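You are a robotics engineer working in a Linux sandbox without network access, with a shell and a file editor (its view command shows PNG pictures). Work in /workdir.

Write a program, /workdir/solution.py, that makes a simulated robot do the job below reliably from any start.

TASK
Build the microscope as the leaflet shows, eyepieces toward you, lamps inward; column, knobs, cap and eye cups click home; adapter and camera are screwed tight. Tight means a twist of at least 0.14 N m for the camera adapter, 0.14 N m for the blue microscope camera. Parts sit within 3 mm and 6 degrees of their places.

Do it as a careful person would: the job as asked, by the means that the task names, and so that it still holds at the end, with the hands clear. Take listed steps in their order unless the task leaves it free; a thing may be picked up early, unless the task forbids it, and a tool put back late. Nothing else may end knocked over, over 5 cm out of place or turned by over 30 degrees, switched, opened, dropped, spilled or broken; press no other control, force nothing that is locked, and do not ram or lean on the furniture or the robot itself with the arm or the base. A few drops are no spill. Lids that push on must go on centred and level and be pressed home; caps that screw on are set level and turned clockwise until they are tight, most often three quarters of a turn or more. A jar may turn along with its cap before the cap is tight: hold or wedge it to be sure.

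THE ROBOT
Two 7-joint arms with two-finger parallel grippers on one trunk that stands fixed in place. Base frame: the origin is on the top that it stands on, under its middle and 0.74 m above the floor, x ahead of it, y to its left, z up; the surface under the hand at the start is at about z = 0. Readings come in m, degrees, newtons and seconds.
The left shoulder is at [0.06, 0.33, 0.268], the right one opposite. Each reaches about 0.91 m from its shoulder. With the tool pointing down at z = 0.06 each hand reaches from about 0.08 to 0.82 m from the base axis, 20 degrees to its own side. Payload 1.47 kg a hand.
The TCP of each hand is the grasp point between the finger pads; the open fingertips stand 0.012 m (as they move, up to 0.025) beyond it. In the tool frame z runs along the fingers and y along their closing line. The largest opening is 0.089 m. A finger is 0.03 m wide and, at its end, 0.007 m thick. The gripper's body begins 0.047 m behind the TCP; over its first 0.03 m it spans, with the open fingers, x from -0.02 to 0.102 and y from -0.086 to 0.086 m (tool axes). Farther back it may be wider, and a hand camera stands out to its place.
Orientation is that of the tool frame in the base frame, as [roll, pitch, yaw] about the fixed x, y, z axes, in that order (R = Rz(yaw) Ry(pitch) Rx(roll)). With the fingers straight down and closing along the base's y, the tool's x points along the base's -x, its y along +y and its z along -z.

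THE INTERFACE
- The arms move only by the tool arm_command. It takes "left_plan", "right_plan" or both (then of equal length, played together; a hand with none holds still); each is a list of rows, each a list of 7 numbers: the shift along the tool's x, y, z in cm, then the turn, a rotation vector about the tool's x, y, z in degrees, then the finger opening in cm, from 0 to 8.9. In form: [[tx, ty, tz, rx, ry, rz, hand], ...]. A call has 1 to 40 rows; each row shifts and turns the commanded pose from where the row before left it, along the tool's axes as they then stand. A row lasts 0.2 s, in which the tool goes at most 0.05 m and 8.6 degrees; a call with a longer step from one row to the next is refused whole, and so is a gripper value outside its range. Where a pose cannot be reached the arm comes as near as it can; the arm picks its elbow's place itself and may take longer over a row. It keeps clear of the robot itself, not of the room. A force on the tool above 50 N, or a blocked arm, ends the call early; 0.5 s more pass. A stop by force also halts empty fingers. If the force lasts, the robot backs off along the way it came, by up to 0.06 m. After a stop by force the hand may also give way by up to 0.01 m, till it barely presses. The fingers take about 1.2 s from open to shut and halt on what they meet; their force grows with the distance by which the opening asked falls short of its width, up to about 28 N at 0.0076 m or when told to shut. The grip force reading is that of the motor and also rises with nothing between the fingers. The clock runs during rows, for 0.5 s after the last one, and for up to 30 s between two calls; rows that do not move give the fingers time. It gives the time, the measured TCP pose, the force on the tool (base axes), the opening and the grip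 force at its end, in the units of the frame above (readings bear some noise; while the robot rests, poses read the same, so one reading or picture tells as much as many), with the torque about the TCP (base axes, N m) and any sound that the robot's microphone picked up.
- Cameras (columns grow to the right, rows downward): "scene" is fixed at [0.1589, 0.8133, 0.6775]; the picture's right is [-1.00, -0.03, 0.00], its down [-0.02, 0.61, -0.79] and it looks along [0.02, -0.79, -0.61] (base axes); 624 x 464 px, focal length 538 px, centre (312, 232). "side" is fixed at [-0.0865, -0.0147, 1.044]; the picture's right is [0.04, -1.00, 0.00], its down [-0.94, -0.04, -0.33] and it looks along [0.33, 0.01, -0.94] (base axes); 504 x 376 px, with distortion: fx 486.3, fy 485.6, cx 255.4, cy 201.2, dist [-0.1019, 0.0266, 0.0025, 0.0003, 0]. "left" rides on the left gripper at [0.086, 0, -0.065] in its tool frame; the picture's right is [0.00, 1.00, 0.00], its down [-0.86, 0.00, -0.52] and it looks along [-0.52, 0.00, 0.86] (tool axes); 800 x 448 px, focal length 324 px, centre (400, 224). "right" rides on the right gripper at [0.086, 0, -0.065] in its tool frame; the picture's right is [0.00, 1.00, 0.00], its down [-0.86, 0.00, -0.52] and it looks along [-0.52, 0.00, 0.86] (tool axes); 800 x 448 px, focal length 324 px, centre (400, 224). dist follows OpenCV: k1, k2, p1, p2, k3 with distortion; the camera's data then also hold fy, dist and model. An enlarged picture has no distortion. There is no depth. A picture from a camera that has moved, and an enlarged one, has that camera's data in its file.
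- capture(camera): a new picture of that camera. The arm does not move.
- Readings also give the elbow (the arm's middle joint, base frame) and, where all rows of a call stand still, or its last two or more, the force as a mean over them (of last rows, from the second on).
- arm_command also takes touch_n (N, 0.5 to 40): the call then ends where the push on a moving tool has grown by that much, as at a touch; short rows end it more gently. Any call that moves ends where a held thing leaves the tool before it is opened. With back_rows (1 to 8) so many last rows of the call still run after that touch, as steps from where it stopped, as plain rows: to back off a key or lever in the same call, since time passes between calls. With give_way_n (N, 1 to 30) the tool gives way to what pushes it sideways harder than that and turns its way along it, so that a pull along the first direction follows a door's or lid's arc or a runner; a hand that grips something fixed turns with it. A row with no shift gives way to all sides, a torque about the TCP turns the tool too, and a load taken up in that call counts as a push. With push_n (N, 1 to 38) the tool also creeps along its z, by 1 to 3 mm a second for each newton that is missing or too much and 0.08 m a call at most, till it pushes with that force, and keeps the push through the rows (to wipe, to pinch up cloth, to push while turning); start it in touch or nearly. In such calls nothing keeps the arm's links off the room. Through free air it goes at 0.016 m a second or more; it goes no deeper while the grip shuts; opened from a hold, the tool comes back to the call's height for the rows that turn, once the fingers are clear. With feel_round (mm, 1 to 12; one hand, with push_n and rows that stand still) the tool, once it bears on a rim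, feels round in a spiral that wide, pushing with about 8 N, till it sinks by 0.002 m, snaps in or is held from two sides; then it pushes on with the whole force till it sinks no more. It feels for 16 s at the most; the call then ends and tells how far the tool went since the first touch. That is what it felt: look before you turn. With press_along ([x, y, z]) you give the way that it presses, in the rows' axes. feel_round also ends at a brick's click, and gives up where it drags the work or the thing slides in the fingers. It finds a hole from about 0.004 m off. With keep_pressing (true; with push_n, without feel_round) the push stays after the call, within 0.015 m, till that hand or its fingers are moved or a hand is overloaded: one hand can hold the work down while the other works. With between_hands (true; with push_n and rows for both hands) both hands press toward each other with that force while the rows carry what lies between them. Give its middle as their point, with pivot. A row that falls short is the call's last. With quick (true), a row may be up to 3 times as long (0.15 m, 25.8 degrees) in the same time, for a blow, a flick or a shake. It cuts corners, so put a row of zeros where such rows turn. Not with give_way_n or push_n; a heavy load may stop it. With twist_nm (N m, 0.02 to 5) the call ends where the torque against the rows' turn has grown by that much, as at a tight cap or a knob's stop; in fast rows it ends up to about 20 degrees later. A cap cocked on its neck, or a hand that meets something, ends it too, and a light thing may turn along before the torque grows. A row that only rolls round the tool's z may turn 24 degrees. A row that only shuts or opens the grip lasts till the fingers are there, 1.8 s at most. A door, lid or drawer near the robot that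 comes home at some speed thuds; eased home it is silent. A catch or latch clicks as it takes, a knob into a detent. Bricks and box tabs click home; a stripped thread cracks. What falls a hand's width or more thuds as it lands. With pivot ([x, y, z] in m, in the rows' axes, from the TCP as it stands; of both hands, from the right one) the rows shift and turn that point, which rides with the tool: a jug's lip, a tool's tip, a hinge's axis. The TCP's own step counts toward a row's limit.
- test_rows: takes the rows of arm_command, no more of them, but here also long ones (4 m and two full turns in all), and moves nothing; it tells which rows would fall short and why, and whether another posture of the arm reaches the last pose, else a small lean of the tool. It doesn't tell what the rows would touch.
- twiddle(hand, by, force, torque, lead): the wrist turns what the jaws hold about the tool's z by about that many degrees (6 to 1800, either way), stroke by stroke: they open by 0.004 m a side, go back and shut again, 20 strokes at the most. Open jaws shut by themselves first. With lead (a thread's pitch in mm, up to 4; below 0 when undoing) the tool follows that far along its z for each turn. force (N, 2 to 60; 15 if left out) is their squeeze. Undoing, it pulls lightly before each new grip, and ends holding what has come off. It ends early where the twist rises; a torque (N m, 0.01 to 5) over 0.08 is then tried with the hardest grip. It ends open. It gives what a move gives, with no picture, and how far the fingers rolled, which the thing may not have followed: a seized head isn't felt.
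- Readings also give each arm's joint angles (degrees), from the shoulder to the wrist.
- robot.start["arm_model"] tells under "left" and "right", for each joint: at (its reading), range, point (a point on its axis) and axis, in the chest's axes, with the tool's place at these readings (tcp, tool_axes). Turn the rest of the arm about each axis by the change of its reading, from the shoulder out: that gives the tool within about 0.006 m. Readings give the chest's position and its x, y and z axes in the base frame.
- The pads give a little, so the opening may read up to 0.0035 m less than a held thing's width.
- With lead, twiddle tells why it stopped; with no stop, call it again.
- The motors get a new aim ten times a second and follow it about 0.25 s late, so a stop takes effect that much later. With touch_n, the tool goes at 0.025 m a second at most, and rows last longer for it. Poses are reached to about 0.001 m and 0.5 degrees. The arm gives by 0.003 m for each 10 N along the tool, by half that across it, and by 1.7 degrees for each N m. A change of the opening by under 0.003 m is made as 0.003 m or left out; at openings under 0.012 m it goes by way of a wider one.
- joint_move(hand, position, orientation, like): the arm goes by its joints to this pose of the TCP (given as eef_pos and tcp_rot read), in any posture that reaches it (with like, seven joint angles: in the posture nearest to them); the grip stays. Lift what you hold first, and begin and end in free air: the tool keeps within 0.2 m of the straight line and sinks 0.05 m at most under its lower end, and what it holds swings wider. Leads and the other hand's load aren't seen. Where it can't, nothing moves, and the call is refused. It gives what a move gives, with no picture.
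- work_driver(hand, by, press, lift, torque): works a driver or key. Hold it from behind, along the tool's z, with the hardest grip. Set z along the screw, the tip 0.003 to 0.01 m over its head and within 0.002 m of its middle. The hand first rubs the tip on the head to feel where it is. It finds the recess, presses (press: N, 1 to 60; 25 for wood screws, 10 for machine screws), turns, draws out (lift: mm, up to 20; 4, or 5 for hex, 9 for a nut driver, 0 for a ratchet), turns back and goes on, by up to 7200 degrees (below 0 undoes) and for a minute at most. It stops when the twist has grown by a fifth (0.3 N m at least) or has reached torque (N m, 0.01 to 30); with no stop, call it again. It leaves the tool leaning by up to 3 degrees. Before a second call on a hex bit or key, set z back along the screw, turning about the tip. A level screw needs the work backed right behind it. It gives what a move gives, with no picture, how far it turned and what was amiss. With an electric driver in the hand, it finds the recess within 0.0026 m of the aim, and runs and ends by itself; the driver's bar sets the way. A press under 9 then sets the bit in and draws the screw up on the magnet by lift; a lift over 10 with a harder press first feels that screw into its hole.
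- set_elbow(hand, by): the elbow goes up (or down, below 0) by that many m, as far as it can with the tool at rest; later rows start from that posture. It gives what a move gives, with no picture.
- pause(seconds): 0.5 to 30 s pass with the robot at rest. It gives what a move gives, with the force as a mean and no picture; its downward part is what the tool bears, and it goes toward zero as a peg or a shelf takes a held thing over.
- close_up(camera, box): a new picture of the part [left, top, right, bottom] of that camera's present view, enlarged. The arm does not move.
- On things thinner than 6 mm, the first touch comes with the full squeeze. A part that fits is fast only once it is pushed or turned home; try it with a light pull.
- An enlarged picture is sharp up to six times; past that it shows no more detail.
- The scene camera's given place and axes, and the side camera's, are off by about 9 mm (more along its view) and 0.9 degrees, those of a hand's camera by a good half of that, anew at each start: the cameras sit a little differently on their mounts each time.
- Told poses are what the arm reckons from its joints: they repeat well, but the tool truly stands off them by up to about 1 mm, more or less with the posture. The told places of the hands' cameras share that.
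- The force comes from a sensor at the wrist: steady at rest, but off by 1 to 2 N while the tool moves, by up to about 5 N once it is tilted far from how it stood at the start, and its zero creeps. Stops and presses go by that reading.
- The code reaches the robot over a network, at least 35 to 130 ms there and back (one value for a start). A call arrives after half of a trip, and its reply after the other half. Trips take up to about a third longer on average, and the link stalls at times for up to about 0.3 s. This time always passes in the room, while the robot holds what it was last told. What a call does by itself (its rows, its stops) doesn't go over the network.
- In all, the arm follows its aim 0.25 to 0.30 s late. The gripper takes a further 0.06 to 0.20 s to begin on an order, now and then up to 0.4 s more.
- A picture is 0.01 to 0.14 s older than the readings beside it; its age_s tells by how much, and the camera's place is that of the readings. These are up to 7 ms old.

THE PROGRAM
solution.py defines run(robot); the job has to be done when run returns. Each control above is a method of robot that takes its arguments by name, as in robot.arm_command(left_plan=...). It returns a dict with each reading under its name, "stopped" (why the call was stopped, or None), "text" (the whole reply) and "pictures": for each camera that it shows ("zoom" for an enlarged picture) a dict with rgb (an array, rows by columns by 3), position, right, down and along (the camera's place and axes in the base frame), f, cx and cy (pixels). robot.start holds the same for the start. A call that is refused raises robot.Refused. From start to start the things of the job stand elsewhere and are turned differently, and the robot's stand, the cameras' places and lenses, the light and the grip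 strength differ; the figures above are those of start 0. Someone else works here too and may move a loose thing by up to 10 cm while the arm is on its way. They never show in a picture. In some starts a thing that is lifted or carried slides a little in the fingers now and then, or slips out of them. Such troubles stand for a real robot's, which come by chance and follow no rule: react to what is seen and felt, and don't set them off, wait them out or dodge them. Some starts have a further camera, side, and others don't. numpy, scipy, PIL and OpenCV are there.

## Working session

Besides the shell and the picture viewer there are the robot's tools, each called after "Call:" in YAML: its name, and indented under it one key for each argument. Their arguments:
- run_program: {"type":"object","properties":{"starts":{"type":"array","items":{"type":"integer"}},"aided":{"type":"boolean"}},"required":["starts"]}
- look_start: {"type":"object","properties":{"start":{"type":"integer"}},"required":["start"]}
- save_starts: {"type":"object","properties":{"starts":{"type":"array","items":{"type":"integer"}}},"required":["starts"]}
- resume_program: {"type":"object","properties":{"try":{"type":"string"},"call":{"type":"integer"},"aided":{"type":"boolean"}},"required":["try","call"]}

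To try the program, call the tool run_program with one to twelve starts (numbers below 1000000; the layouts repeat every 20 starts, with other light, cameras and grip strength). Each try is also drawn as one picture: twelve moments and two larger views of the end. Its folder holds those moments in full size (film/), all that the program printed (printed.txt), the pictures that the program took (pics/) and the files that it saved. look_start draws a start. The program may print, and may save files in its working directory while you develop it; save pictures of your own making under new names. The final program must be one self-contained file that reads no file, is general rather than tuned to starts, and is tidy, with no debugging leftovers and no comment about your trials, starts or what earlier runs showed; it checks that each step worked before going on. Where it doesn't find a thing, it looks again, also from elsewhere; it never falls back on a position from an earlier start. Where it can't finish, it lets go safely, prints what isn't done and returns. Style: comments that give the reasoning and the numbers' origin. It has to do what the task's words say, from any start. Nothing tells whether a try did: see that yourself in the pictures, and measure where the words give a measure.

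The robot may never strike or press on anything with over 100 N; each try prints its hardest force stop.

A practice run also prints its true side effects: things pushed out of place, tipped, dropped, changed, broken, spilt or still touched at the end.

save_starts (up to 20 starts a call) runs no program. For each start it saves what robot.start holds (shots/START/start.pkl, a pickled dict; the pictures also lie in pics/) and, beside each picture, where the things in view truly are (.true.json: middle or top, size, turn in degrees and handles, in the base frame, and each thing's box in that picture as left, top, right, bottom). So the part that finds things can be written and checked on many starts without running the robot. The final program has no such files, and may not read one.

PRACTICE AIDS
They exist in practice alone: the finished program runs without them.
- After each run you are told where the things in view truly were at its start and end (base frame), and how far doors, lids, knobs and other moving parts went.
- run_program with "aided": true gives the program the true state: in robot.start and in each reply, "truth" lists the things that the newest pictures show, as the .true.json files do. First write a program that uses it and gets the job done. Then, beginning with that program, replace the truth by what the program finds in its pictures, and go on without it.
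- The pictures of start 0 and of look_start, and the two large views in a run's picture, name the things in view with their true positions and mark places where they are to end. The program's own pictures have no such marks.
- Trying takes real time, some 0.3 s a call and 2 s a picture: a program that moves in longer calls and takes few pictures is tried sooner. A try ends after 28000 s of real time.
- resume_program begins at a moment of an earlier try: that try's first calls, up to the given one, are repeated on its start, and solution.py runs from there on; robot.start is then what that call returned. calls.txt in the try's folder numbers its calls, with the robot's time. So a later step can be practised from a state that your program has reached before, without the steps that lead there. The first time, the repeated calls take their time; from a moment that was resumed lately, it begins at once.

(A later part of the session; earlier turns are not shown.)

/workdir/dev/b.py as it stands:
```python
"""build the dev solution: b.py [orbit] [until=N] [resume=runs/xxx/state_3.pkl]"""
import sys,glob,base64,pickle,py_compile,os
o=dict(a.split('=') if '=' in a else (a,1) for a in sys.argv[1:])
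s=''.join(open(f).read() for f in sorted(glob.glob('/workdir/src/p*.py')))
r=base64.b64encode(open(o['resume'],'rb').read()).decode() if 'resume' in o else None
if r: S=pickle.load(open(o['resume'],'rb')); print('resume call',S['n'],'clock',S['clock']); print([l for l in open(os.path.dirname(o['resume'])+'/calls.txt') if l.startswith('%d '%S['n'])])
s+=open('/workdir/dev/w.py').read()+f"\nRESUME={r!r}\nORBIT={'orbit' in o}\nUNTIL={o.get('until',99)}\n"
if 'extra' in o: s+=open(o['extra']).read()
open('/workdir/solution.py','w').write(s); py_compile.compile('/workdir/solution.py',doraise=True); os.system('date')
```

```bash
cd /workdir && wc -l src/* dev/w.py dev/b.py && cat src/p1_frames.py src/p3_kit.py
```

```text
   70 src/p1_frames.py
  220 src/p2_shapes.py
  121 src/p3_kit.py
  232 src/p4_arm.py
  139 src/p5_vision.py
  125 src/p6_search.py
  247 src/p7_bench.py
  533 src/p8_job.py
  117 dev/w.py
    9 dev/b.py
 1813 total
import functools
import itertools
import re

import cv2
import numpy as np
from scipy.spatial.transform import Rotation

# ----------------------------------------------------------------------------------------
# Frames. Lengths are in mm and angles in degrees throughout; a pose is a 4 x 4 matrix.
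# ----------------------------------------------------------------------------------------


def shift(x=0.0, y=0.0, z=0.0):
    pose = np.eye(4)
    pose[:3, 3] = x, y, z
    return pose


def turn(x=0.0, y=0.0, z=0.0):
    """The turn by this rotation vector."""
    pose = np.eye(4)
    pose[:3, :3] = cv2.Rodrigues(np.radians([x, y, z]))[0]
    return pose


def twist(six):
    """A shift followed by a turn, from their six numbers."""
    pose = turn(*six[3:])
    pose[:3, 3] = six[:3]
    return pose


def untwist(pose):
    return np.r_[pose[:3, 3], Rotation.from_matrix(pose[:3, :3]).as_rotvec(degrees=True)]


def inv(pose):
    return np.linalg.inv(pose)


def apply(pose, points):
    return np.asarray(points, float) @ pose[:3, :3].T + pose[:3, 3]


def norm(vectors):
    return np.linalg.norm(vectors, axis=-1)


def heading(pose):
    return np.degrees(np.arctan2(pose[1, 0], pose[0, 0]))


def lean(pose):
    """How far the pose's z stands from the vertical."""
    return np.degrees(np.arccos(np.clip(pose[2, 2], -1, 1)))


def wrap(angle, period=360.0):
    return (angle + period / 2) % period - period / 2


def facing_down(yaw=0.0):
    """The tool with its fingers straight down and its camera on the side that yaw points to."""
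    return turn(z=yaw) @ turn(x=180)


class Failure(Exception):
    """A step didn't work. The message says what was seen or felt."""


# ----------------------------------------------------------------------------------------
# The kit. Sizes were measured from close-ups; how the parts go together is the leaflet's.
# A part's frame has its origin under its axis, z up and x as the built microscope's,
# whose x runs from the stage to the column.
# ----------------------------------------------------------------------------------------

TRAY = 4.0   # the trays' thickness


class Grasp:
    """A way to take a part: the tool's pose in the part's frame, and the width between the pads."""

    def __init__(self, yaw, width, tips, pad_x, tilt):
        # A leaning finger is raised till its lower corner is where its tip would be.
        tips += PAD * abs(np.sin(np.radians(tilt)))
        self.tool = shift(z=tips) @ facing_down(yaw) @ shift(pad_x) @ turn(y=tilt) @ shift(z=-fingertip(width))
        self.width, self.lean = width, abs(tilt)


def grasps(yaws, width, tips, pad_x=0, leans=(0,)):
    """The fingertips go down to the height `tips`, and stand pad_x toward the camera's side."""
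    return [Grasp(yaw, width, tips, pad_x, tilt) for yaw in yaws for tilt in leans]


class Kind:
    def __init__(self, name, shapes, grasps=(), repeat=360, stand=0.0, holder=(), sunk=0, way=(0, 0, 1),
                 squeezed=0, gentle=8, slack=1.8, clicks_at=(), presses=()):
        self.name, self.model, self.grasps = name, Model(*shapes), grasps
        self.repeat = repeat                    # it is the same again after this turn; 0 if round
        self.stand = TRAY + stand               # its origin's height as it's laid out
        self.holder = Model(*holder) if holder else None
        self.sunk = sunk                        # how deep it stands in its holder
        self.way = np.array(way, float)         # the way out of its seat
        self.squeezed = squeezed                # what the fingers are told to shut to
        self.gentle = gentle                    # the push, in N, with which it's slid into its seat
        self.slack = slack                      # it may be let go, or clicked, so far short of home
        self.clicks_at = clicks_at              # the pushes that are tried to click it
        self.presses = presses                  # how the fingertips can stand on it for that

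    def turns(self):
        return range(0, 360, self.repeat or 30)


ANY_WAY = range(0, 360, 30)
LEANS = (0, 16, -16, 24, -24)

BASE = Kind("base", [
    Box((-90, 140), 170, (-24, 0), PALE, edges=False),
    Round(34, (0, 4), edges=False), Rim(34, 4), Rim(34, 0), Rim(29.3, 0), Rim(29.3, 2.8),
    Box(36.6, 46.6, (0, 26), DARK, at=shift(113)),
    *[Box(24.5, 18.5, (0, 18), DARK, at=shift(-6, y)) for y in (68, -68)],
    *[Round(7, (0, 10), SHINY, at=shift(38, y)) for y in (34, -34)]], stand=20)

PLATE = Kind("stage plate", [Round(29, (0, 9.3), DARK)],
             grasps(ANY_WAY, 58, 5) + grasps(ANY_WAY, 58, 4.5, 11, (12, 22)) + grasps(ANY_WAY, 58, 4.5, -11, (-12, -22)),
             repeat=0, slack=2.8)

CLIP = Kind("stage clip", [
    Round(3, (0, 9), SHINY), Round(6.5, (9, 24.8), SHINY), Box((-30, -5), 7, (9.6, 10.6), SHINY)],
    grasps(ANY_WAY, 13, 12.5, leans=LEANS), stand=2, holder=[Round(8, (-2, 9))], sunk=9)

COLUMN = Kind("column", [Box(20, 30, (0, 176.4), SHINY), Rim((17.3, 27), 178)], grasps((0, 180), 30, 138),
              repeat=180, holder=[Box(34, 44, (0, 26))], sunk=26, slack=3.5, clicks_at=(22, 27), presses=grasps(ANY_WAY, 0, 178))

SPACER = Kind("height spacer", [Box(34, 44, (0, 42), DARK), Rim((20.3, 30.3), 42, 1.2)],
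              grasps((0, 180), 44, 20, 19, (-26, -30)) + grasps((90, 270), 34, 18, 23, (-26.5, -29, -32)), repeat=180)

ARM = Kind("focus arm", [
    Box(38, 54, (0, 44), PALE), Rim((20.3, 30.3), 44, 1.2), Box((-41, -19), 54, (0, 44), PALE, edges=False),
    Box((-83, -41), 30, (22, 42), PALE, edges=False),
    Round(32, (22, 42), PALE, bore=24, at=shift(-113)), Rim(24.1, 42, 1.5, shift(-113)),
    *[Rim(3.4, 0, at=shift(-30, y, 22) @ turn(x=90)) for y in (27, -27)]],
    grasps([180], 54, 22, 35))

CAP = Kind("column cap", [Box(27.7, 37.6, (0, 13.7), DARK, corner=1.5)],
           grasps((0, 180), 38, 2.5) + grasps((90, 270), 28, 2.5), repeat=180,
           slack=4.5, clicks_at=(24, 32), presses=grasps(ANY_WAY, 0, 13.7))

# A knob's origin is the middle of its inner face, and its pin points along -x.
KNOB = Kind("focus knob", [Round(16.7, (0, 17.8), DARK, at=turn(y=90)), Round(2.9, (-10, 0), SHINY, at=turn(y=90))],
            grasps([0], 34, -6, PAD + 1.5), stand=17, holder=[Box((-3, 21), 34, (-17, -11))], sunk=10, way=(1, 0, 0),
            gentle=5, slack=3)

# A lamp shines along -x.
LAMP_HEAD = shift(1.8, 0, 77.2) @ turn(y=55)
LAMP = Kind("spot lamp", [
    Box(12, 18, (0, 35.2), DARK), Round(3.8, (35.2, 68), DARK),
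    Round(10, (-26, -6), DARK, at=LAMP_HEAD), Round((10, 6), (-6, 0), DARK, at=LAMP_HEAD)],
    grasps([0], 20, 52, -6), holder=[Box(20.5, 26.6, (0, 20))], sunk=20)

OBJECTIVE = Kind("objective lens", [Round(23.6, (0, 40), DARK), Round(29, (40, 52), DARK), Rim(20.2, 52, 1.5)],
                 grasps(ANY_WAY, 58, 42.5), repeat=0)

TUBES = {side: shift(-50.1, y, 91.7) @ turn(y=-35) for side, y in (("left", 31), ("right", -31))}   # their mouths
PORT = shift(21.8, 0, 84.2)
HEAD = Kind("microscope head", [
    Round(20, (0, 22), DARK), Box((-25.8, 40), 55.6, (23.8, 73), PALE, corner=9),
    Round(12.7, (-11.2, 0), DARK, at=PORT), Round(9, (0, 5), SHINY, at=PORT),
    *[shape for at in TUBES.values() for shape in (Round(15.4, (-22, 0), DARK, at=at), Rim(11.8, 0, 1.5, at),
                                          Round(17, (-48, -22), PALE, at=at))]],
    grasps([0], 56, 40, 17), stand=2, holder=[Round(30, (-2, 22))], sunk=22)

ADAPTER = Kind("camera adapter", [Round(15, (0, 25.8), SHINY), Round(9, (25.8, 31.1), GOLD)],
               grasps(ANY_WAY, 30, 6), repeat=0)

CAMERA = Kind("microscope camera", [Round(15.7, (0, 8.5), SHINY), Box(41.6, 41.6, (8.5, 41.7), BLUE, corner=6)],
              grasps((0, 90, 180, 270), 42, 16), repeat=90)

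EYEPIECE = Kind("eyepiece", [
    Round(11.6, (0, 21), SHINY), Round(15, (21, 41.8), DARK), Round(12, (41.8, 48), DARK, bore=9),
    Rim(11, 49), Rim(9, 49)],
    grasps(ANY_WAY, 30, 24), repeat=0, stand=1, holder=[Round(17, (-1, 21))], sunk=22, gentle=4)

CUP = Kind("eye cup", [Round(16, (0, 6), DARK, bore=12.5), Round(18, (6, 18), DARK, bore=13), Rim(12.9, 18, 3.4)],
           grasps(ANY_WAY, 36, 3, leans=LEANS), repeat=0,
           squeezed=33, gentle=3, slack=4, clicks_at=(8, 12, 17), presses=grasps(ANY_WAY, 22, 18))

# In the order of the search: what is large or plain to tell comes first, and masks its place.
KIT = [BASE, ARM, HEAD, OBJECTIVE, PLATE, COLUMN, CAMERA, SPACER, CAP, ADAPTER,
       LAMP, LAMP, EYEPIECE, EYEPIECE, CUP, CUP, KNOB, KNOB, CLIP, CLIP]
```

```bash
cd /workdir && cat src/p4_arm.py
```

```text
# ----------------------------------------------------------------------------------------
# The arms.
# ----------------------------------------------------------------------------------------

GIVE_ALONG, GIVE_ACROSS = 0.3, 0.15   # mm for each newton on the tool, from the robot's data


class Kinematics:
    """One arm's chain, from the robot's own arm model. It serves to choose postures: left to
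    itself the arm lets its elbow drift outward, and nothing keeps that off the walls."""

    def __init__(self, model, chest):
        self.zero = np.array(model["at"], float)
        self.range = np.array(model["range"], float)
        self.points = apply(chest, 1000 * np.array(model["point"]))
        axes = np.array(model["axis"], float) @ chest[:3, :3].T
        self.axes = axes / norm(axes)[:, None]
        tool = shift(*(1000 * np.array(model["tcp"])))
        tool[:3, :3] = Rotation.from_matrix(np.array(model["tool_axes"]).T).as_matrix()
        self.tool = chest @ tool
        self.shoulder = self.points[0]
        self.side = np.sign(self.shoulder[1])
        self.neighbour = np.full((1, 3), np.inf)   # the other arm's bones, as it is parked

    def forward(self, joints):
        """The tool's pose, and a point and the direction of each joint's axis."""
        pose, points, axes = np.eye(4), [], []
        for point, axis, angle in zip(self.points, self.axes, joints - self.zero):
            points.append(apply(pose, point))
            axes.append(pose[:3, :3] @ axis)
            step = turn(*(axis * angle))
            step[:3, 3] = point - step[:3, :3] @ point
            pose = pose @ step
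        return pose @ self.tool, np.array(points), np.array(axes)

    def solve(self, goal, seed):
        """Joint angles for this pose, with the upper arm's roll kept as in seed; or None."""
        joints, free = np.array(seed, float), [0, 1, 3, 4, 5, 6]
        for _ in range(40):
            pose, points, axes = self.forward(joints)
            # A radian counts like 200 mm, about the hand's length.
            error = np.r_[goal[:3, 3] - pose[:3, 3], 200 * np.radians(untwist(goal @ inv(pose))[3:])]
            if norm(error) < 0.2:
                joints = np.where(self.range[:, 0] < -170, wrap(joints), joints)
                inside = (joints > self.range[:, 0] + 1) & (joints < self.range[:, 1] - 1)
                return joints if inside.all() else None
            rates = np.vstack([np.cross(axes, pose[:3, 3] - points).T, 200 * axes.T])[:, free]
            step = np.degrees(np.linalg.solve(rates.T @ rates + 25 * np.eye(6), rates.T @ error))
            joints[free] += step * min(1, 25 / np.abs(step).max())
        return None

    def bones(self, joints):
        """Points along the middle of the arm, from its foot to the hand's palm."""
        pose, points, _ = self.forward(joints)
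        corners = [self.shoulder * (1, 1, 0), *points[[1, 3, 5, 6]], apply(pose, (0, 0, -60))]
        return np.vstack([np.linspace(a, b, 8) for a, b in zip(corners, corners[1:])])

    def stroke(self, joints):
        """How far the last joint can still turn the tool clockwise."""
        return self.range[6, 1] - joints[6] * np.sign(self.axes[6] @ self.tool[:3, 2])

    def strain(self, joints):
        """How ill a posture suits: joints near their ends, links (some 130 mm thick) near the
        other arm, the elbow near the post between the arms or out toward the wall on the right."""
        room = np.minimum(joints - self.range[:, 0], self.range[:, 1] - joints)
        elbow = self.forward(joints)[1][3]
        too_near = [220 - norm(self.bones(joints)[:, None] - self.neighbour).min(), 200 - norm(elbow[:2]),
                    self.shoulder[1] - elbow[1] if self.side < 0 else 0]
        return (4 * np.sum(np.clip(1 - room / 25, 0, None) ** 2) + np.sum((np.clip(too_near, 0, None) / 15) ** 2)
                + (joints[2] / 60) ** 2)

    def posture(self, goals):
        """The best posture that reaches all of these poses one after the other:
        (its strain, the joint angles at each), or None."""
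        reach = goals[0][:2, 3] - self.shoulder[:2]
        bearing = np.degrees(np.arctan2(reach[1], reach[0])) * self.axes[0, 2]
        best = None
        for roll in (0, -20, 20, -40, 40):
            joints = np.array([bearing - roll, -10, roll, 130, 0, 55, 0.0])
            pose, _, axes = self.forward(joints)
            joints[6] = wrap(heading(goals[0]) - heading(pose)) * np.sign(axes[6, 2])
            found = []
            for goal in goals:
                joints = self.solve(goal, joints)
                if joints is None or joints[5] < 5:   # the wrist stays bent the usual way
                    break
                found.append(joints)
            else:
                if np.abs(np.diff(found + found[-1:], axis=0)).max() < 90:
                    strain = max(self.strain(joints) for joints in found)
                    if best is None or strain < best[0]:
                        best = strain, found
        return best


class Link:
    """The robot, its latest readings, and all that it has heard."""

    def __init__(self, robot):
        self.robot, self.readings, self.sounds = robot, dict(robot.start), []

    def call(self, control, **arguments):
        try:
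            reply = getattr(self.robot, control)(**arguments)
        except self.robot.Refused as refusal:
            raise Failure(f"{control} was refused: {refusal}") from None
        self.readings.update(reply)
        self.sounds += re.findall("snap|pop|thud", str(reply.get("heard")))
        return reply


class Hand:
    def __init__(self, link, name):
        self.link, self.name = link, name
        chest = shift(*(1000 * np.array(link.readings["chest position"])))
        chest[:3, :3] = np.array(link.readings["chest axes"]).T
        self.chain = Kinematics(link.readings["arm_model"][name], chest)
        picture = link.readings["pictures"][name]
        self.focal, self.half = picture["f"], np.array([picture["cx"], picture["cy"]])
        self.opening = WIDE_OPEN     # what the fingers were last told
        self.mount = MOUNT           # its camera in the tool frame, till that is measured
        self.offsets = [np.zeros(3)]   # by how much its readings stood off its camera's
        self.part, self.hold = None, None   # what it holds, and that part's pose in the tool frame
        self.slipped = False
        self.way_out = []            # the poses that lead back out of a narrow place

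    def reading(self, key):
        return np.array(self.link.readings[f"{self.name}_{key}"], float)

    @property
    def pose(self):
        pose = shift(*(1000 * self.reading("eef_pos") - np.median(self.offsets[-9:], axis=0)))
        pose[:3, :3] = Rotation.from_euler("xyz", self.reading("tcp_rot"), degrees=True).as_matrix()
        return pose

    @property
    def width(self):
        return 1000 * float(self.reading("gripper_width"))

    @property
    def joints(self):
        return self.reading("joint angles")

    @property
    def force(self):
        return self.reading("contact_force")

    def rows(self, steps):
        return [[*map(float, np.r_[step[:3] / 10, step[3:]]), self.opening / 10] for step in np.array(steps, float)]

    def outcome(self, reply):
        """Why a move was stopped, if it was."""
        stopped = reply["stopped"]
        if self.part and stopped and "left the tool" in stopped:
            self.slipped = True
            raise Failure("it slipped out of the fingers")
        return stopped

    def send(self, steps, **options):
        """Plays steps (six numbers each, in the tool's axes). Gives why they were stopped, if they were."""
        rows = self.rows(steps)
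        for first in range(0, len(rows), 40):
            stopped = self.outcome(self.link.call("arm_command", **{f"{self.name}_plan": rows[first:first + 40]}, **options))
            if stopped:
                return stopped
        return None

    def nudge(self, way, lengths, **options):
        """Goes along a way given in the base frame, by rows of these lengths."""
        along = self.pose[:3, :3].T @ way
        return self.send([np.r_[along * length, 0, 0, 0] for length in [*lengths, 0, 0]], **options)

    def rest(self, rows=3, **options):
        return self.send(np.zeros((rows, 6)), **options)

    def move(self, *goals, stride=30.0, **options):
        """Goes along straight lines through these poses. The steps count from the measured
        pose, so the arm's steady lag behind its aim drops out."""
        steps, pose = [], self.pose
        for goal in goals:
            way = untwist(inv(pose) @ goal)
            count = int(max(norm(way[:3]) / stride, norm(way[3:5]) / 6, norm(way[3:]) / 8)) + 1
            along = [pose @ twist(way * i / count) for i in range(count + 1)]
            steps += [untwist(inv(a) @ b) for a, b in zip(along, along[1:])]
            pose = goal
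        return self.send(steps + [np.zeros(6)] * 2, **options)

    def reach(self, *goals, **options):
        """A move through free air that has to arrive."""
        stopped = self.move(*goals, **options)
        miss = untwist(inv(goals[-1]) @ self.pose)
        if stopped or norm(miss[:3]) > 8 or norm(miss[3:]) > 4:
            raise Failure(f"the {self.name} hand fell {norm(miss[:3]):.0f} mm short")

    def withdraw(self):
        """Goes back out into free air; warily while it holds something, which may have stuck."""
        while self.way_out:
            self.reach(self.way_out[0], **({"stride": 4, "touch_n": 15} if self.part else {}))
            del self.way_out[0]

    def swing(self, goal, joints):
        """Goes to a pose by the joints. Gives False if the robot refuses that."""
        angles = Rotation.from_matrix(goal[:3, :3]).as_euler("xyz", degrees=True)
        try:
            reply = self.link.call("joint_move", hand=self.name, position=(goal[:3, 3] / 1000).tolist(),
                                   orientation=angles.tolist(), like=joints.tolist())
        except Failure:
            return False
        if self.outcome(reply):
            raise Failure(f"the {self.name} arm was stopped on its way ({reply['stopped']})")
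        return True

    def grip(self, opening):
        self.opening = float(np.clip(opening, 0, WIDE_OPEN))
        return self.rest(1)

    def look(self, points=None):
        """A picture; where points are given, one enlarged to the part that holds them."""
        if points is None:
            picture = self.link.call("capture", camera=self.name)["pictures"][self.name]
        else:
            seen = apply(inv(self.pose @ self.mount), points)
            pixels = np.clip(seen[:, :2] / np.maximum(seen[:, 2:], 1) * self.focal, -self.half, self.half)
            low, high = pixels.min(0), pixels.max(0)
            half = self.half * np.clip(((high - low) / self.half).max() / 2 + 0.05, 1 / 6, 1)   # sharp up to 6 times
            middle = self.half + np.clip((low + high) / 2, half - self.half, self.half - half)
            box = [int(round(side)) for side in (*(middle - half), *(middle + half))]
            picture = self.link.call("close_up", camera=self.name, box=box)["pictures"]["zoom"]
        shot = Shot(picture, self)
        self.offsets.append(1000 * self.reading("eef_pos") - shot.tool[:3, 3])
        return shot
```

```bash
cd /workdir && cat src/p7_bench.py
```

```text
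# ----------------------------------------------------------------------------------------
# The bench: what stands where, as far as it has been seen, and moves that keep clear of it.
# ----------------------------------------------------------------------------------------

TABLE = (Model(Box(1400, 2000, (-50, 0))), np.eye(4))
POST = (Model(Box((-110, 90), 110, (-100, 20)), Round(25, (0, 700), at=turn(y=-12))), shift(-10, 0, 100))
ARM_FOOT = Model(Round(75, (0, 330)))
UNSEEN = (Model(Box((150, 440), 1400, (0, 190))), np.eye(4))   # no part stands higher than the column
LEAFLET = Model(Box((0, 100), 1400, (0, 300), at=turn(y=30)))  # it leans back, 200 mm behind the stage

# High and to the side, where an idle hand leaves the whole bench to the other one.
PARKED = {"left": shift(300, 620, 350) @ facing_down(50), "right": shift(430, -360, 400) @ facing_down(0)}
# Shots straight down from over these spots cover what both hands can reach, each place twice.
SWEEP = np.array([(340, 400), (270, 310), (340, 220), (270, 120), (330, 0), (270, -90), (340, -180), (270, -270)])


def spots_round(pose):
    return np.clip(pose[:2, 3] + np.array([(40, -70), (-40, 0), (40, 70)]), (230, -300), (400, 450))


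SURE = 0.4   # a thing is there if this share of its edges is met; chance meets about a quarter


class Thing:
    def __init__(self, kind):
        self.kind = kind
        self.pose = None      # None while it's lost or in a hand
        self.last = None      # where it was lost
        self.source = None    # where it was taken from
        self.seat = None      # the seat that it has been left in, well or badly
        self.parent = None    # what it has been built on
        self.turned = 0       # how it is to be turned in its seat
        self.misses = 0       # how often it has missed that since it was taken

    def lose(self, last):
        self.pose, self.seat, self.last = None, None, last


class Bench:
    def __init__(self, robot):
        self.link = Link(robot)
        self.hands = [Hand(self.link, name) for name in PARKED]
        self.things = [Thing(kind) for kind in KIT]
        self.base = self.things[0]
        self.fixtures = [UNSEEN, POST] + [(ARM_FOOT, shift(*hand.chain.shoulder[:2])) for hand in self.hands]
        for hand in self.hands:
            other = self.other(hand)
            hand.chain.neighbour = other.chain.bones(other.chain.posture([PARKED[other.name]])[1][0])

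    def other(self, hand):
        return self.hands[hand is self.hands[0]]

    def bodies(self, but=None):
        return self.fixtures + [(thing.kind.model, thing.pose) for thing in self.things
                                if thing.pose is not None and thing is not but]

    def place(self, thing, pose):
        """Notes where a thing is now. What is built on it has gone along."""
        for child in self.things:
            if child.parent is thing:
                self.place(child, pose @ inv(thing.pose) @ child.pose)
        thing.pose = pose

    # --- Moving about ---

    def bulk(self, hand):
        """Points all over the hand and what it holds, in the tool frame."""
        load = [apply(hand.hold, hand.part.kind.model.skin(10))] if hand.part else []
        return np.vstack([fingers(hand.width).skin(12), palm(hand.width).skin(20), *load])

    def routes(self, hand, goal, joints, margin):
        """Yields free ways to a pose, the shortest first: (how far to rise, swings, how far to sink).
        A swing goes by the joints, so it's followed here in steps of 4 degrees."""
        chain, other, bulk, start = hand.chain, self.other(hand), self.bulk(hand), hand.pose
        bodies = self.bodies() + [TABLE, (palm(other.width), other.pose), (fingers(other.width), other.pose)]
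        bones = other.chain.bones(other.joints)
        apart = min(140 + margin, *[norm(chain.bones(end)[:, None] - bones).min() - 10 for end in (hand.joints, joints)])

        def free(first, last):
            ends = [chain.forward(angles)[0][:3, 3] for angles in (first, last)]
            for share in np.linspace(0, 1, int(np.abs(last - first).max() / 4) + 3):
                angles = first + share * (last - first)
                pose = chain.forward(angles)[0]
                # The robot refuses a swing that strays 200 mm from the straight line or sinks 50 mm.
                if (norm(pose[:3, 3] - ends[0] - share * (ends[1] - ends[0])) > 160
                        or pose[2, 3] < min(ends[0][2], ends[1][2]) - 35
                        or norm(chain.bones(angles)[:, None] - bones).min() < apart
                        or clearance(apply(pose, bulk), bodies, margin) < margin):
                    return False
            return True

        def stops_over(pose, seed):
            stops = {rise: chain.solve(shift(z=rise) @ pose, seed) for rise in range(0, 360, 40)}
            return {rise: angles for rise, angles in stops.items() if angles is not None and free(angles, angles)}

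        def effort(route):
            rise, bow, sink = route
            return rise + sink + 40 * (rise > 0) + 40 * (sink > 0) + (80 + sum(bow) if bow else 0)

        firsts, lasts = stops_over(start, hand.joints), stops_over(goal, joints)
        bows = (None, (0, 0), (0, 80), (100, 40), (0, 160))   # a stop halfway, so far ahead and up
        for rise, bow, sink in sorted(itertools.product(firsts, bows, lasts), key=effort):
            swings = [(shift(z=sink) @ goal, lasts[sink])]
            if bow:
                halfway = (firsts[rise] + lasts[sink]) / 2
                pose = chain.forward(halfway)[0]
                pose[:3, 3] = (start[:3, 3] + goal[:3, 3]) / 2 + (bow[0], 0, 0)
                pose[2, 3] = max(start[2, 3] + rise, goal[2, 3] + sink) + bow[1]
                swings.insert(0, (pose, chain.solve(pose, halfway)))
            stops = [firsts[rise]] + [angles for _, angles in swings]
            if stops[1] is not None and all(map(free, stops, stops[1:])):
                yield rise, swings, sink

    def travel(self, hand, goal, *onward):
        """Takes the hand to a pose, in a posture from which it can go on through the onward ones."""
        hand.withdraw()
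        posture = hand.chain.posture([goal, *onward])
        if posture is None:
            raise Failure(f"the {hand.name} hand can't reach there")
        # The robot may refuse a route that looks free here. Then a longer one is tried, or a narrower.
        for margin, passed in ((22, 0), (22, 2), (22, 5), (8, 0), (8, 3)):
            for rise, swings, sink in itertools.islice(self.routes(hand, goal, posture[1][0], margin), passed, passed + 1):
                if rise:
                    hand.reach(shift(z=rise) @ hand.pose)
                if all(hand.swing(*swing) for swing in swings):
                    if sink:
                        hand.reach(goal)
                    return
        raise Failure(f"no free way for the {hand.name} hand")

    def park(self, hand):
        if norm(hand.pose[:3, 3] - PARKED[hand.name][:3, 3]) > 10:
            self.travel(hand, PARKED[hand.name])

    # --- Finding things ---

    def sweep(self, spots):
        """Wide shots straight down over these spots, from as low as the hand can pass there."""
        shots = []
        for x, y in spots:
            holding = [hand for hand in self.hands if hand.part]
            hand = holding[0] if holding else self.hands[int(y < 60)]
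            self.park(self.other(hand))
            for height, yaw in itertools.product((380, 440, 500), (90, 45, 0, -45)):
                pose = shift(x, y, height) @ facing_down(yaw * hand.chain.side - 90) @ inv(MOUNT)
                posture = hand.chain.posture([pose])
                if posture and posture[0] < 5 and clearance(apply(pose, self.bulk(hand)), self.bodies(), 30) >= 30:
                    self.travel(hand, pose)
                    shots.append(hand.look())
                    break
        return shots

    def calibrate(self, hand):
        """Measures where the hand's camera sits, from three sides of the stage."""
        self.park(self.other(hand))
        of_base, of_fingers = [], []
        for turned, opening in ((-110, 20), (0, 50), (110, WIDE_OPEN)):
            hand.grip(opening)
            self.travel(hand, shift(*apply(self.base.pose, (30, 0, 225))) @ facing_down(turned - 50 * hand.chain.side))
            of_base.append(hand.look(apply(self.base.pose, BASE.model.skin(20) * 0.7)))
            of_fingers.append(hand.look(apply(hand.pose, finger_edges(opening).outline(np.zeros(3), 5)[0] * 1.2)))
        hand.mount, met = fine_mount(of_fingers, of_base, self.base.pose)
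        if met < 0.6:
            raise Failure(f"the {hand.name} hand's camera couldn't be checked against its fingers")

    def survey(self):
        """Finds the base, checks both cameras on it, and then finds the whole kit."""
        for offset in (0, 40):
            shots = self.sweep(SWEEP + offset)
            for hand in self.hands:
                hand.mount = rough_mount([shot for shot in shots if shot.hand is hand])
            found = Overview(shots).find(BASE, [shift(z=BASE.stand)], [])
            if found:
                break
        else:
            raise Failure("the microscope's base isn't to be seen")
        self.base.pose = found[0]
        self.fixtures.append((LEAFLET, shift(self.base.pose[0, 3] + 200)))
        for hand in self.hands[::-1]:
            self.calibrate(hand)
        self.fixtures = [body for body in self.fixtures if body is not UNSEEN]
        self.measure(self.base, shots, self.base.pose, (3, 3, 1, 0.01, 0.01, 2))
        self.spot(self.things, shots)
        lost = [thing for thing in self.things if thing.pose is None]
        if lost:
            self.search(lost, [SWEEP + 40, SWEEP - 40])
        self.fixtures += [(thing.kind.holder, thing.pose) for thing in self.things if thing.kind.holder]

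    def spot(self, things, shots):
        """Looks in these shots for those of the things that are lost."""
        view = Overview(shots)
        for kind, alike in itertools.groupby([thing for thing in things if thing.pose is None], lambda thing: thing.kind):
            alike = list(alike)
            others = [body for body in self.bodies() if body[0] is not kind.holder]
            for thing, pose in zip(alike, view.find(kind, [shift(z=kind.stand)], others, len(alike))):
                thing.pose = pose

    def search(self, things, rounds):
        """Looks from one set of spots after the other, till all of these lost things are found."""
        for spots in rounds:
            shots = self.sweep(spots)
            if shots:
                self.spot(things, shots)
            lost = [thing.kind.name for thing in things if thing.pose is None]
            if not lost:
                return
        raise Failure(f"not to be seen: {', '.join(lost)}")

    def find_again(self, thing):
        """Searches for a thing that isn't where it was: nearby first, and then everywhere."""
        self.search([thing], [spots_round(thing.last), SWEEP, SWEEP + 40])

    def in_view(self, thing, view):
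        """The points on a thing's edges, 1.5 mm apart, that show in a view."""
        return apply(thing.pose, view.outline(thing.kind.model, inv(view.camera) @ thing.pose, self.bodies(thing))[0])

    def measure(self, thing, shots, frame, spread):
        """Measures a thing anew, near where it was. Gives False if it should show there and doesn't."""
        if sum(len(self.in_view(thing, shot)) for shot in shots) < 25:
            return True
        # One fit draws it in from some 3 mm or 5 degrees off. Clips and head turn freely in their seats.
        guesses = [np.eye(4), *[shift(*offset) for offset in ((5, 0), (-5, 0), (0, 5), (0, -5))]]
        if thing.kind in (CLIP, HEAD):
            guesses += [thing.pose @ turn(z=angle) @ inv(thing.pose) for angle in (10, -10, 20, -20, 30, -30)]
        best, to_beat = None, SURE
        for guess in guesses:
            pose, met = refine(thing.kind.model, guess @ thing.pose, shots, guess @ frame, spread, self.bodies(thing))
            if met > to_beat:
                best, to_beat = pose, met + 0.05
            if to_beat > 0.9:
                break
        if best is not None:
            self.place(thing, best)
        return best is not None

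    def viewpoint(self, hand, thing, pose, spot):
        """This pose, or one beside it if the fingers or their load hide the thing's edges round this spot."""
        options, bulk = [], self.bulk(hand)
        for offset in ((0, 0, 0), (0, 60, 0), (0, -60, 0), (-50, 0, 0)):
            tool = shift(*(pose[:3, :3] @ offset)[:2]) @ pose
            posture = hand.chain.posture([tool, pose])
            if not any(offset) or posture and posture[0] < 8 and clearance(apply(tool, bulk), self.bodies()) > 15:
                options.append((np.sum(norm(self.in_view(thing, View(hand, tool)) - spot) < 60), tool))
        most = max(count for count, _ in options)
        return next(tool for count, tool in options if count >= 0.6 * most)
```

```bash
cd /workdir && sed -n 1,280p src/p8_job.py
```

```text
# ----------------------------------------------------------------------------------------
# The job.
# ----------------------------------------------------------------------------------------

RESTS, CLICKS, SCREWS, WAITS = range(4)   # how a part is made fast; a knob waits for its fellow


class Seat:
    """Where a part belongs: `at` in the frame of what it's `on`. It goes in by `depth`."""

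    def __init__(self, name, kind, on, at, depth, finish=RESTS):
        self.name, self.kind, self.on, self.at, self.depth, self.finish = name, kind, on, at, depth, finish


SIDES = (("left", 1), ("right", -1))
# The loaded stand bears little more pull toward the robot before its column unclicks, so
# what goes into the tubes is aimed a little toward the column.
BACKWARD = 0.5
STEPS = [
    Seat("stage plate", PLATE, "base", shift(), 4),
    *[Seat(f"{side} clip", CLIP, "base", shift(38, 34 * y, 1) @ turn(z=35 * y), 9) for side, y in SIDES[::-1]],
    Seat("column", COLUMN, "base", shift(113), 26, CLICKS),
    Seat("spacer", SPACER, "column", shift(z=26), 152),
    Seat("focus arm", ARM, "column", shift(z=68), 110),
    *[Seat(f"{side} knob", KNOB, "focus arm", shift(-30, 27.5 * y, 22) @ turn(z=90 * y), 9.5, WAITS) for side, y in SIDES],
    Seat("column cap", CAP, "column", shift(z=170), 8, CLICKS),
    *[Seat(f"{side} lamp", LAMP, "base", shift(-6, 68 * y) @ turn(z=90 * y), 18) for side, y in SIDES],
    Seat("objective", OBJECTIVE, "focus arm", shift(-113, 0, 2), 40),
    Seat("head", HEAD, "objective", shift(z=30), 22),
    Seat("camera adapter", ADAPTER, "head", PORT, 6, SCREWS),
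    Seat("camera", CAMERA, "camera adapter", shift(z=26), 6, SCREWS),
    *[Seat(f"{side} eyepiece", EYEPIECE, "head", TUBES[side] @ shift(BACKWARD, 0, -21), 21) for side, _ in SIDES],
    *[Seat(f"{side} eye cup", CUP, f"{side} eyepiece", shift(BACKWARD, 0, 42), 7, CLICKS) for side, _ in SIDES],
]
SEATS = {seat.name: seat for seat in STEPS}

SPARE = 14     # the fingers open this much wider than what they take
TIGHT = 0.2    # N m: the task's 0.14, and three times the noise of the torque reading
TRIES = 7
UP = np.array([0.0, 0.0, 1.0])


class Job(Bench):
    def __init__(self, robot):
        super().__init__(robot)
        self.built = {"base": self.base}
        self.busy = self.hands[0]   # the hand that isn't parked
        self.barred = []            # hands and grasps that led nowhere in this step
        self.doubts = []            # what couldn't be made sure of
        self.unheard = 0            # clicks that were given up on

    def home(self, seat):
        """The pose of a seat, as its parent was last seen."""
        return self.built[seat.on].pose @ seat.at

    # --- Choosing a grasp ---

    def choose(self, parts, seat, grasps):
        """Which of these parts to take, with which hand and grasp, and how to turn it in its seat:
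        the choice with most room at both ends, the easiest postures and the least change of hands."""
        kind, options, known = seat.kind, [], {}
        bulk = {width: (np.vstack([fingers(width + SPARE).skin(5), fingers(width).skin(5)]), palm(width + SPARE).skin(10))
                for width in {grasp.width for grasp in grasps}}

        def once(work, label, tool, *more):
            key = label, *np.round(tool[:3].ravel(), 1)
            if key not in known:
                known[key] = work(tool, *more)
            return known[key]

        def crowding(tool, part, pose, width):
            tips, back = bulk[width]
            room = min(clearance(apply(shift(*(pose[:3, 2] * rise)) @ tool, np.vstack([tips, back])), self.bodies(part))
                       for rise in (0, 40))
            room = min(room, clearance(apply(tool, back), [(kind.model, pose)]), apply(tool, back)[:, 2].min() - TRAY)
            return max(0, (10 - room) / 3) ** 2 + 50 * (room < 0)

        def posture(tool, hand, approach):
            return hand.chain.posture([shift(*approach) @ tool, tool])

        for part, grasp, angle in itertools.product(parts, grasps, kind.turns()):
            pose = self.home(seat) @ turn(z=angle) @ shift(*kind.way)   # it may drop the last millimetre
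            start, end = part.pose @ grasp.tool, pose @ grasp.tool
            cost = (once(crowding, "start", start, part, part.pose, grasp.width)
                    + once(crowding, "end", end, part, pose, grasp.width)
                    + (grasp.lean / 15) ** 2 + 0.3 * (wrap(heading(start) - heading(end)) / 180) ** 2)
            options.append((cost, part, grasp, angle, start, end))

        best = (np.inf,)
        outward = self.home(seat)[:3, :3] @ (kind.way * (seat.depth + 20) + 70 * UP)
        hands = self.hands[1:] if seat.finish == SCREWS else self.hands   # the left one has to wedge
        for cost, part, grasp, angle, start, end in sorted(options, key=lambda option: option[0]):
            for hand in hands if cost < best[0] else ():
                first = once(posture, hand.name + " start", start, hand, 100 * part.pose[:3, 2])
                last = first and once(posture, hand.name + " end", end, hand, outward)
                if last:
                    across = max(0, -hand.chain.side * start[1, 3]) / 60   # the other arm may be in the way
                    total = (cost + first[0] + last[0] + across ** 2 + 0.5 * (hand is not self.busy)
                             + 10 * self.barred.count((hand, grasp)))
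                    if seat.finish == SCREWS:   # the first stroke should be a long one
                        total += 8 * (1 - hand.chain.stroke(last[1][-1]) / 350) ** 2
                    if total < best[0]:
                        best = total, part, hand, grasp, angle
        if best[0] >= 50:
            raise Failure("there's no room to take it or to set it in")
        return best[1:]

    # --- Taking a part ---

    def sees(self, part, shots):
        """Measures a part that the hand is coming to. Unless it stands flat it may lean a little."""
        tilt = 0.7 if part.kind.holder or part.seat else 0.05
        return self.measure(part, shots, shift(*part.pose[:3, 3]), (3, 3, 0.7, tilt, tilt, 4))

    def come_over(self, hand, part, grasp, opening):
        """Brings the hand over a part and looks at it. Gives the shot, if the part is still there."""
        self.park(self.other(hand))
        self.busy = hand
        hand.withdraw()
        hand.grip(opening)
        self.travel(hand, part.pose @ shift(z=70) @ grasp.tool, part.pose @ grasp.tool)
        hand.way_out = [hand.pose]
        shot = hand.look(apply(part.pose, part.kind.model.skin(10)))
        return shot if self.sees(part, [shot]) else None

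    def take(self, seat):
        """Takes a part for this seat. It's looked at from above and again between the fingers,
        since someone may have moved it meanwhile."""
        parts = [thing for thing in self.things if thing.kind is seat.kind and thing.parent is None]
        for part in parts:
            if part.pose is None:
                self.find_again(part)
        parts = [part for part in parts if part.seat is seat] or parts   # one that sits wrong is in the way
        part, hand, grasp, angle = self.choose(parts, seat, seat.kind.grasps)
        self.barred.append((hand, grasp))

        far = self.come_over(hand, part, grasp, grasp.width + SPARE)
        if far:
            stopped = hand.move(part.pose @ shift(z=55) @ grasp.tool, part.pose @ grasp.tool, stride=5, touch_n=6)
            near = hand.look(apply(part.pose, part.kind.model.skin(10)))
        if not (far and self.sees(part, [near]) and self.sees(part, [far, near])):
            self.barred.pop()
            part.lose(part.pose)
            raise Failure("it isn't where it was seen")
        if stopped:
            raise Failure("the hand met something on its way down")
        if norm((inv(hand.pose) @ part.pose @ grasp.tool)[:3, 3]) > 1.2:
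            hand.reach(part.pose @ grasp.tool, stride=2)

        hand.grip(part.kind.squeezed)
        if not -5 < hand.width - grasp.width < 3:
            width = hand.width
            hand.grip(grasp.width + SPARE)
            part.lose(part.pose)
            raise Failure(f"the fingers closed to {width:.0f} mm instead of {grasp.width:.0f}")
        # The pads centre it and square it, but leave it as it is along their faces.
        hand.hold = twist(untwist(inv(hand.pose) @ part.pose @ grasp.tool) * (1, 0, 1, 0, 1, 0)) @ inv(grasp.tool)
        if part.seat:
            way, length = part.pose[:3, :3] @ part.kind.way, seat.depth
        else:
            way, length, part.source = UP, part.kind.sunk, part.pose
        hand.part, part.pose, part.seat, part.turned, part.misses = part, None, None, angle, 0
        if hand.nudge(way, [4] * (int(length / 4) + 2), touch_n=25):
            self.let_go(hand)
            raise Failure("it doesn't come away")
        hand.way_out = []

    def check_hold(self, hand, shot):
        """Measures how the part lies between the pads, where it can only slide and swing."""
        model, pose = hand.part.kind.model, shot.tool @ hand.hold
        best, met = refine(model, pose, [shot], shot.tool, (0.4, 0.3, 0.4, 0.2, 0.5, 0.2), reaches=(2, 1, 0.5, 0.5))
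        for swung, slid in itertools.product((0, 10, -10), (0, 4, 8, 12)):
            if met > 0.85:
                break
            guess = shift(z=-slid) @ shot.tool @ turn(y=swung) @ hand.hold
            found, found_met = refine(model, guess, [shot], shot.tool, (2, 0.3, 3, 0.3, 6, 0.3))
            if found_met > met + 0.1:
                best, met = found, found_met
        hand.hold = inv(shot.tool) @ best

    def let_go(self, hand):
        """Opens the fingers and backs away from what they held."""
        part = hand.part
        part.pose = hand.pose @ hand.hold
        hand.part = None
        hand.grip(hand.width + SPARE - 2 + (3 if part.kind.squeezed else 0))
        hand.way_out = [shift(*(part.pose[:3, 2] * max(70, part.seat.depth if part.seat else 0))) @ hand.pose]
        hand.withdraw()

    # --- Setting it in ---

    def sees_parent(self, seat, shots):
        """Measures what the seat is on. The base lies flat, but the stand bends under its load."""
        parent = self.built[seat.on]
        mouth = self.home(seat) @ shift(*(seat.kind.way * seat.depth))
        spread = (3, 3, 0.7, 0.1, 0.1, 1) if parent is self.base else (2, 2, 1, 0.7, 0.7, 0.7)
        return self.measure(parent, shots, shift(*mouth[:3, 3]), spread)

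    def put(self, hand, seat):
        """Carries the part to its seat, sets it in, makes it fast and lets go of it."""
        part, kind = hand.part, seat.kind

        def tool(out, up=0):
            return self.home(seat) @ turn(z=part.turned) @ shift(*(kind.way * out + up * UP)) @ inv(hand.hold)

        def about_mouth():
            return apply(self.home(seat), kind.way * seat.depth + 40 * np.array([*np.eye(3), *-np.eye(3)]))

        if seat.finish == SCREWS:
            self.wedge(self.other(hand))
        else:
            self.park(self.other(hand))
        # The steep view from far tells where the seat is, and the slanted one from near how high.
        above = tool(seat.depth + 20, 70)
        self.travel(hand, self.viewpoint(hand, self.built[seat.on], above, about_mouth().mean(0)), above, tool(0))
        shots = [hand.look(about_mouth())]
        if not self.sees_parent(seat, shots):
            self.find_stand()
            raise Failure(f"the {seat.on} isn't where it was")
        hand.reach(tool(seat.depth + 20, 65))
        hand.way_out = [hand.pose]
        hand.reach(tool(seat.depth + 20, 40), tool(seat.depth + 18), stride=5, touch_n=6)
        shots.append(hand.look([*about_mouth(), *apply(hand.pose @ hand.hold, kind.model.skin(10))]))
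        self.sees_parent(seat, shots)
        self.check_hold(hand, shots[-1])
        # Each move ends up to 1 mm off, so the next takes up what the last one missed.
        hand.reach(tool(seat.depth + 10), stride=3, touch_n=5)
        hand.way_out.insert(0, hand.pose)
        hand.move(tool(seat.depth + 3.5), stride=2, touch_n=5)

        way = self.home(seat)[:3, :3] @ kind.way
        if seat.finish == SCREWS:
            self.screw(hand, way)
        else:
            self.slide_in(hand, self.home(seat), way, seat.depth, kind.slack)
        if seat.finish == CLICKS:
            self.push(hand, -way, kind.clicks_at, 1)

        part.seat = seat
        self.let_go(hand)
        # A part that is the same again after a turn is noted as if it stood like its seat.
        turned = heading(inv(self.home(seat)) @ part.pose)
        part.pose = part.pose @ turn(z=(wrap(turned, kind.repeat) if kind.repeat else 0) - turned)
        if seat.finish == SCREWS:   # the fingers took it anew at each stroke
            part.pose[:3, 3] = self.home(seat)[:3, 3]
        part.parent, self.built[seat.name] = self.built[seat.on], part
        self.other(hand).withdraw()

    def slide_in(self, hand, home, way, depth, slack):
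        """Lowers the part till it bears, and feels round where that is too early. The arm follows
        a quarter of a second late, so it creeps wherever a touch is to be expected."""
        def short():
            return ((hand.pose @ hand.hold)[:3, 3] - home[:3, 3]) @ way

        gentle = hand.part.kind.gentle
        for touch in (gentle, gentle + 1, gentle + 3):
            out, rows = short(), []
            while out > -6:
                rows.append(4 if 9 < out < depth - 4 else 1)
                out -= rows[-1]
            hand.nudge(-way, rows, touch_n=touch)
            if short() < slack:
                return
            if short() > depth - 4:
                hand.rest(push_n=gentle, feel_round=4, press_along=(hand.pose[:3, :3].T @ -way).tolist())
        if short() >= slack:
            raise Failure(f"it sticks {short():.0f} mm short of home")

    def put_back(self, hand):
        """Sets the part down where it was taken."""
        part = hand.part
        tool = part.source @ inv(hand.hold)
        self.travel(hand, shift(z=part.kind.sunk + 40) @ tool, tool)
        hand.way_out = [hand.pose]
        hand.reach(shift(z=part.kind.sunk + 4) @ tool, stride=4, touch_n=6)
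        self.slide_in(hand, part.source, UP, part.kind.sunk, 3)
        self.let_go(hand)
```

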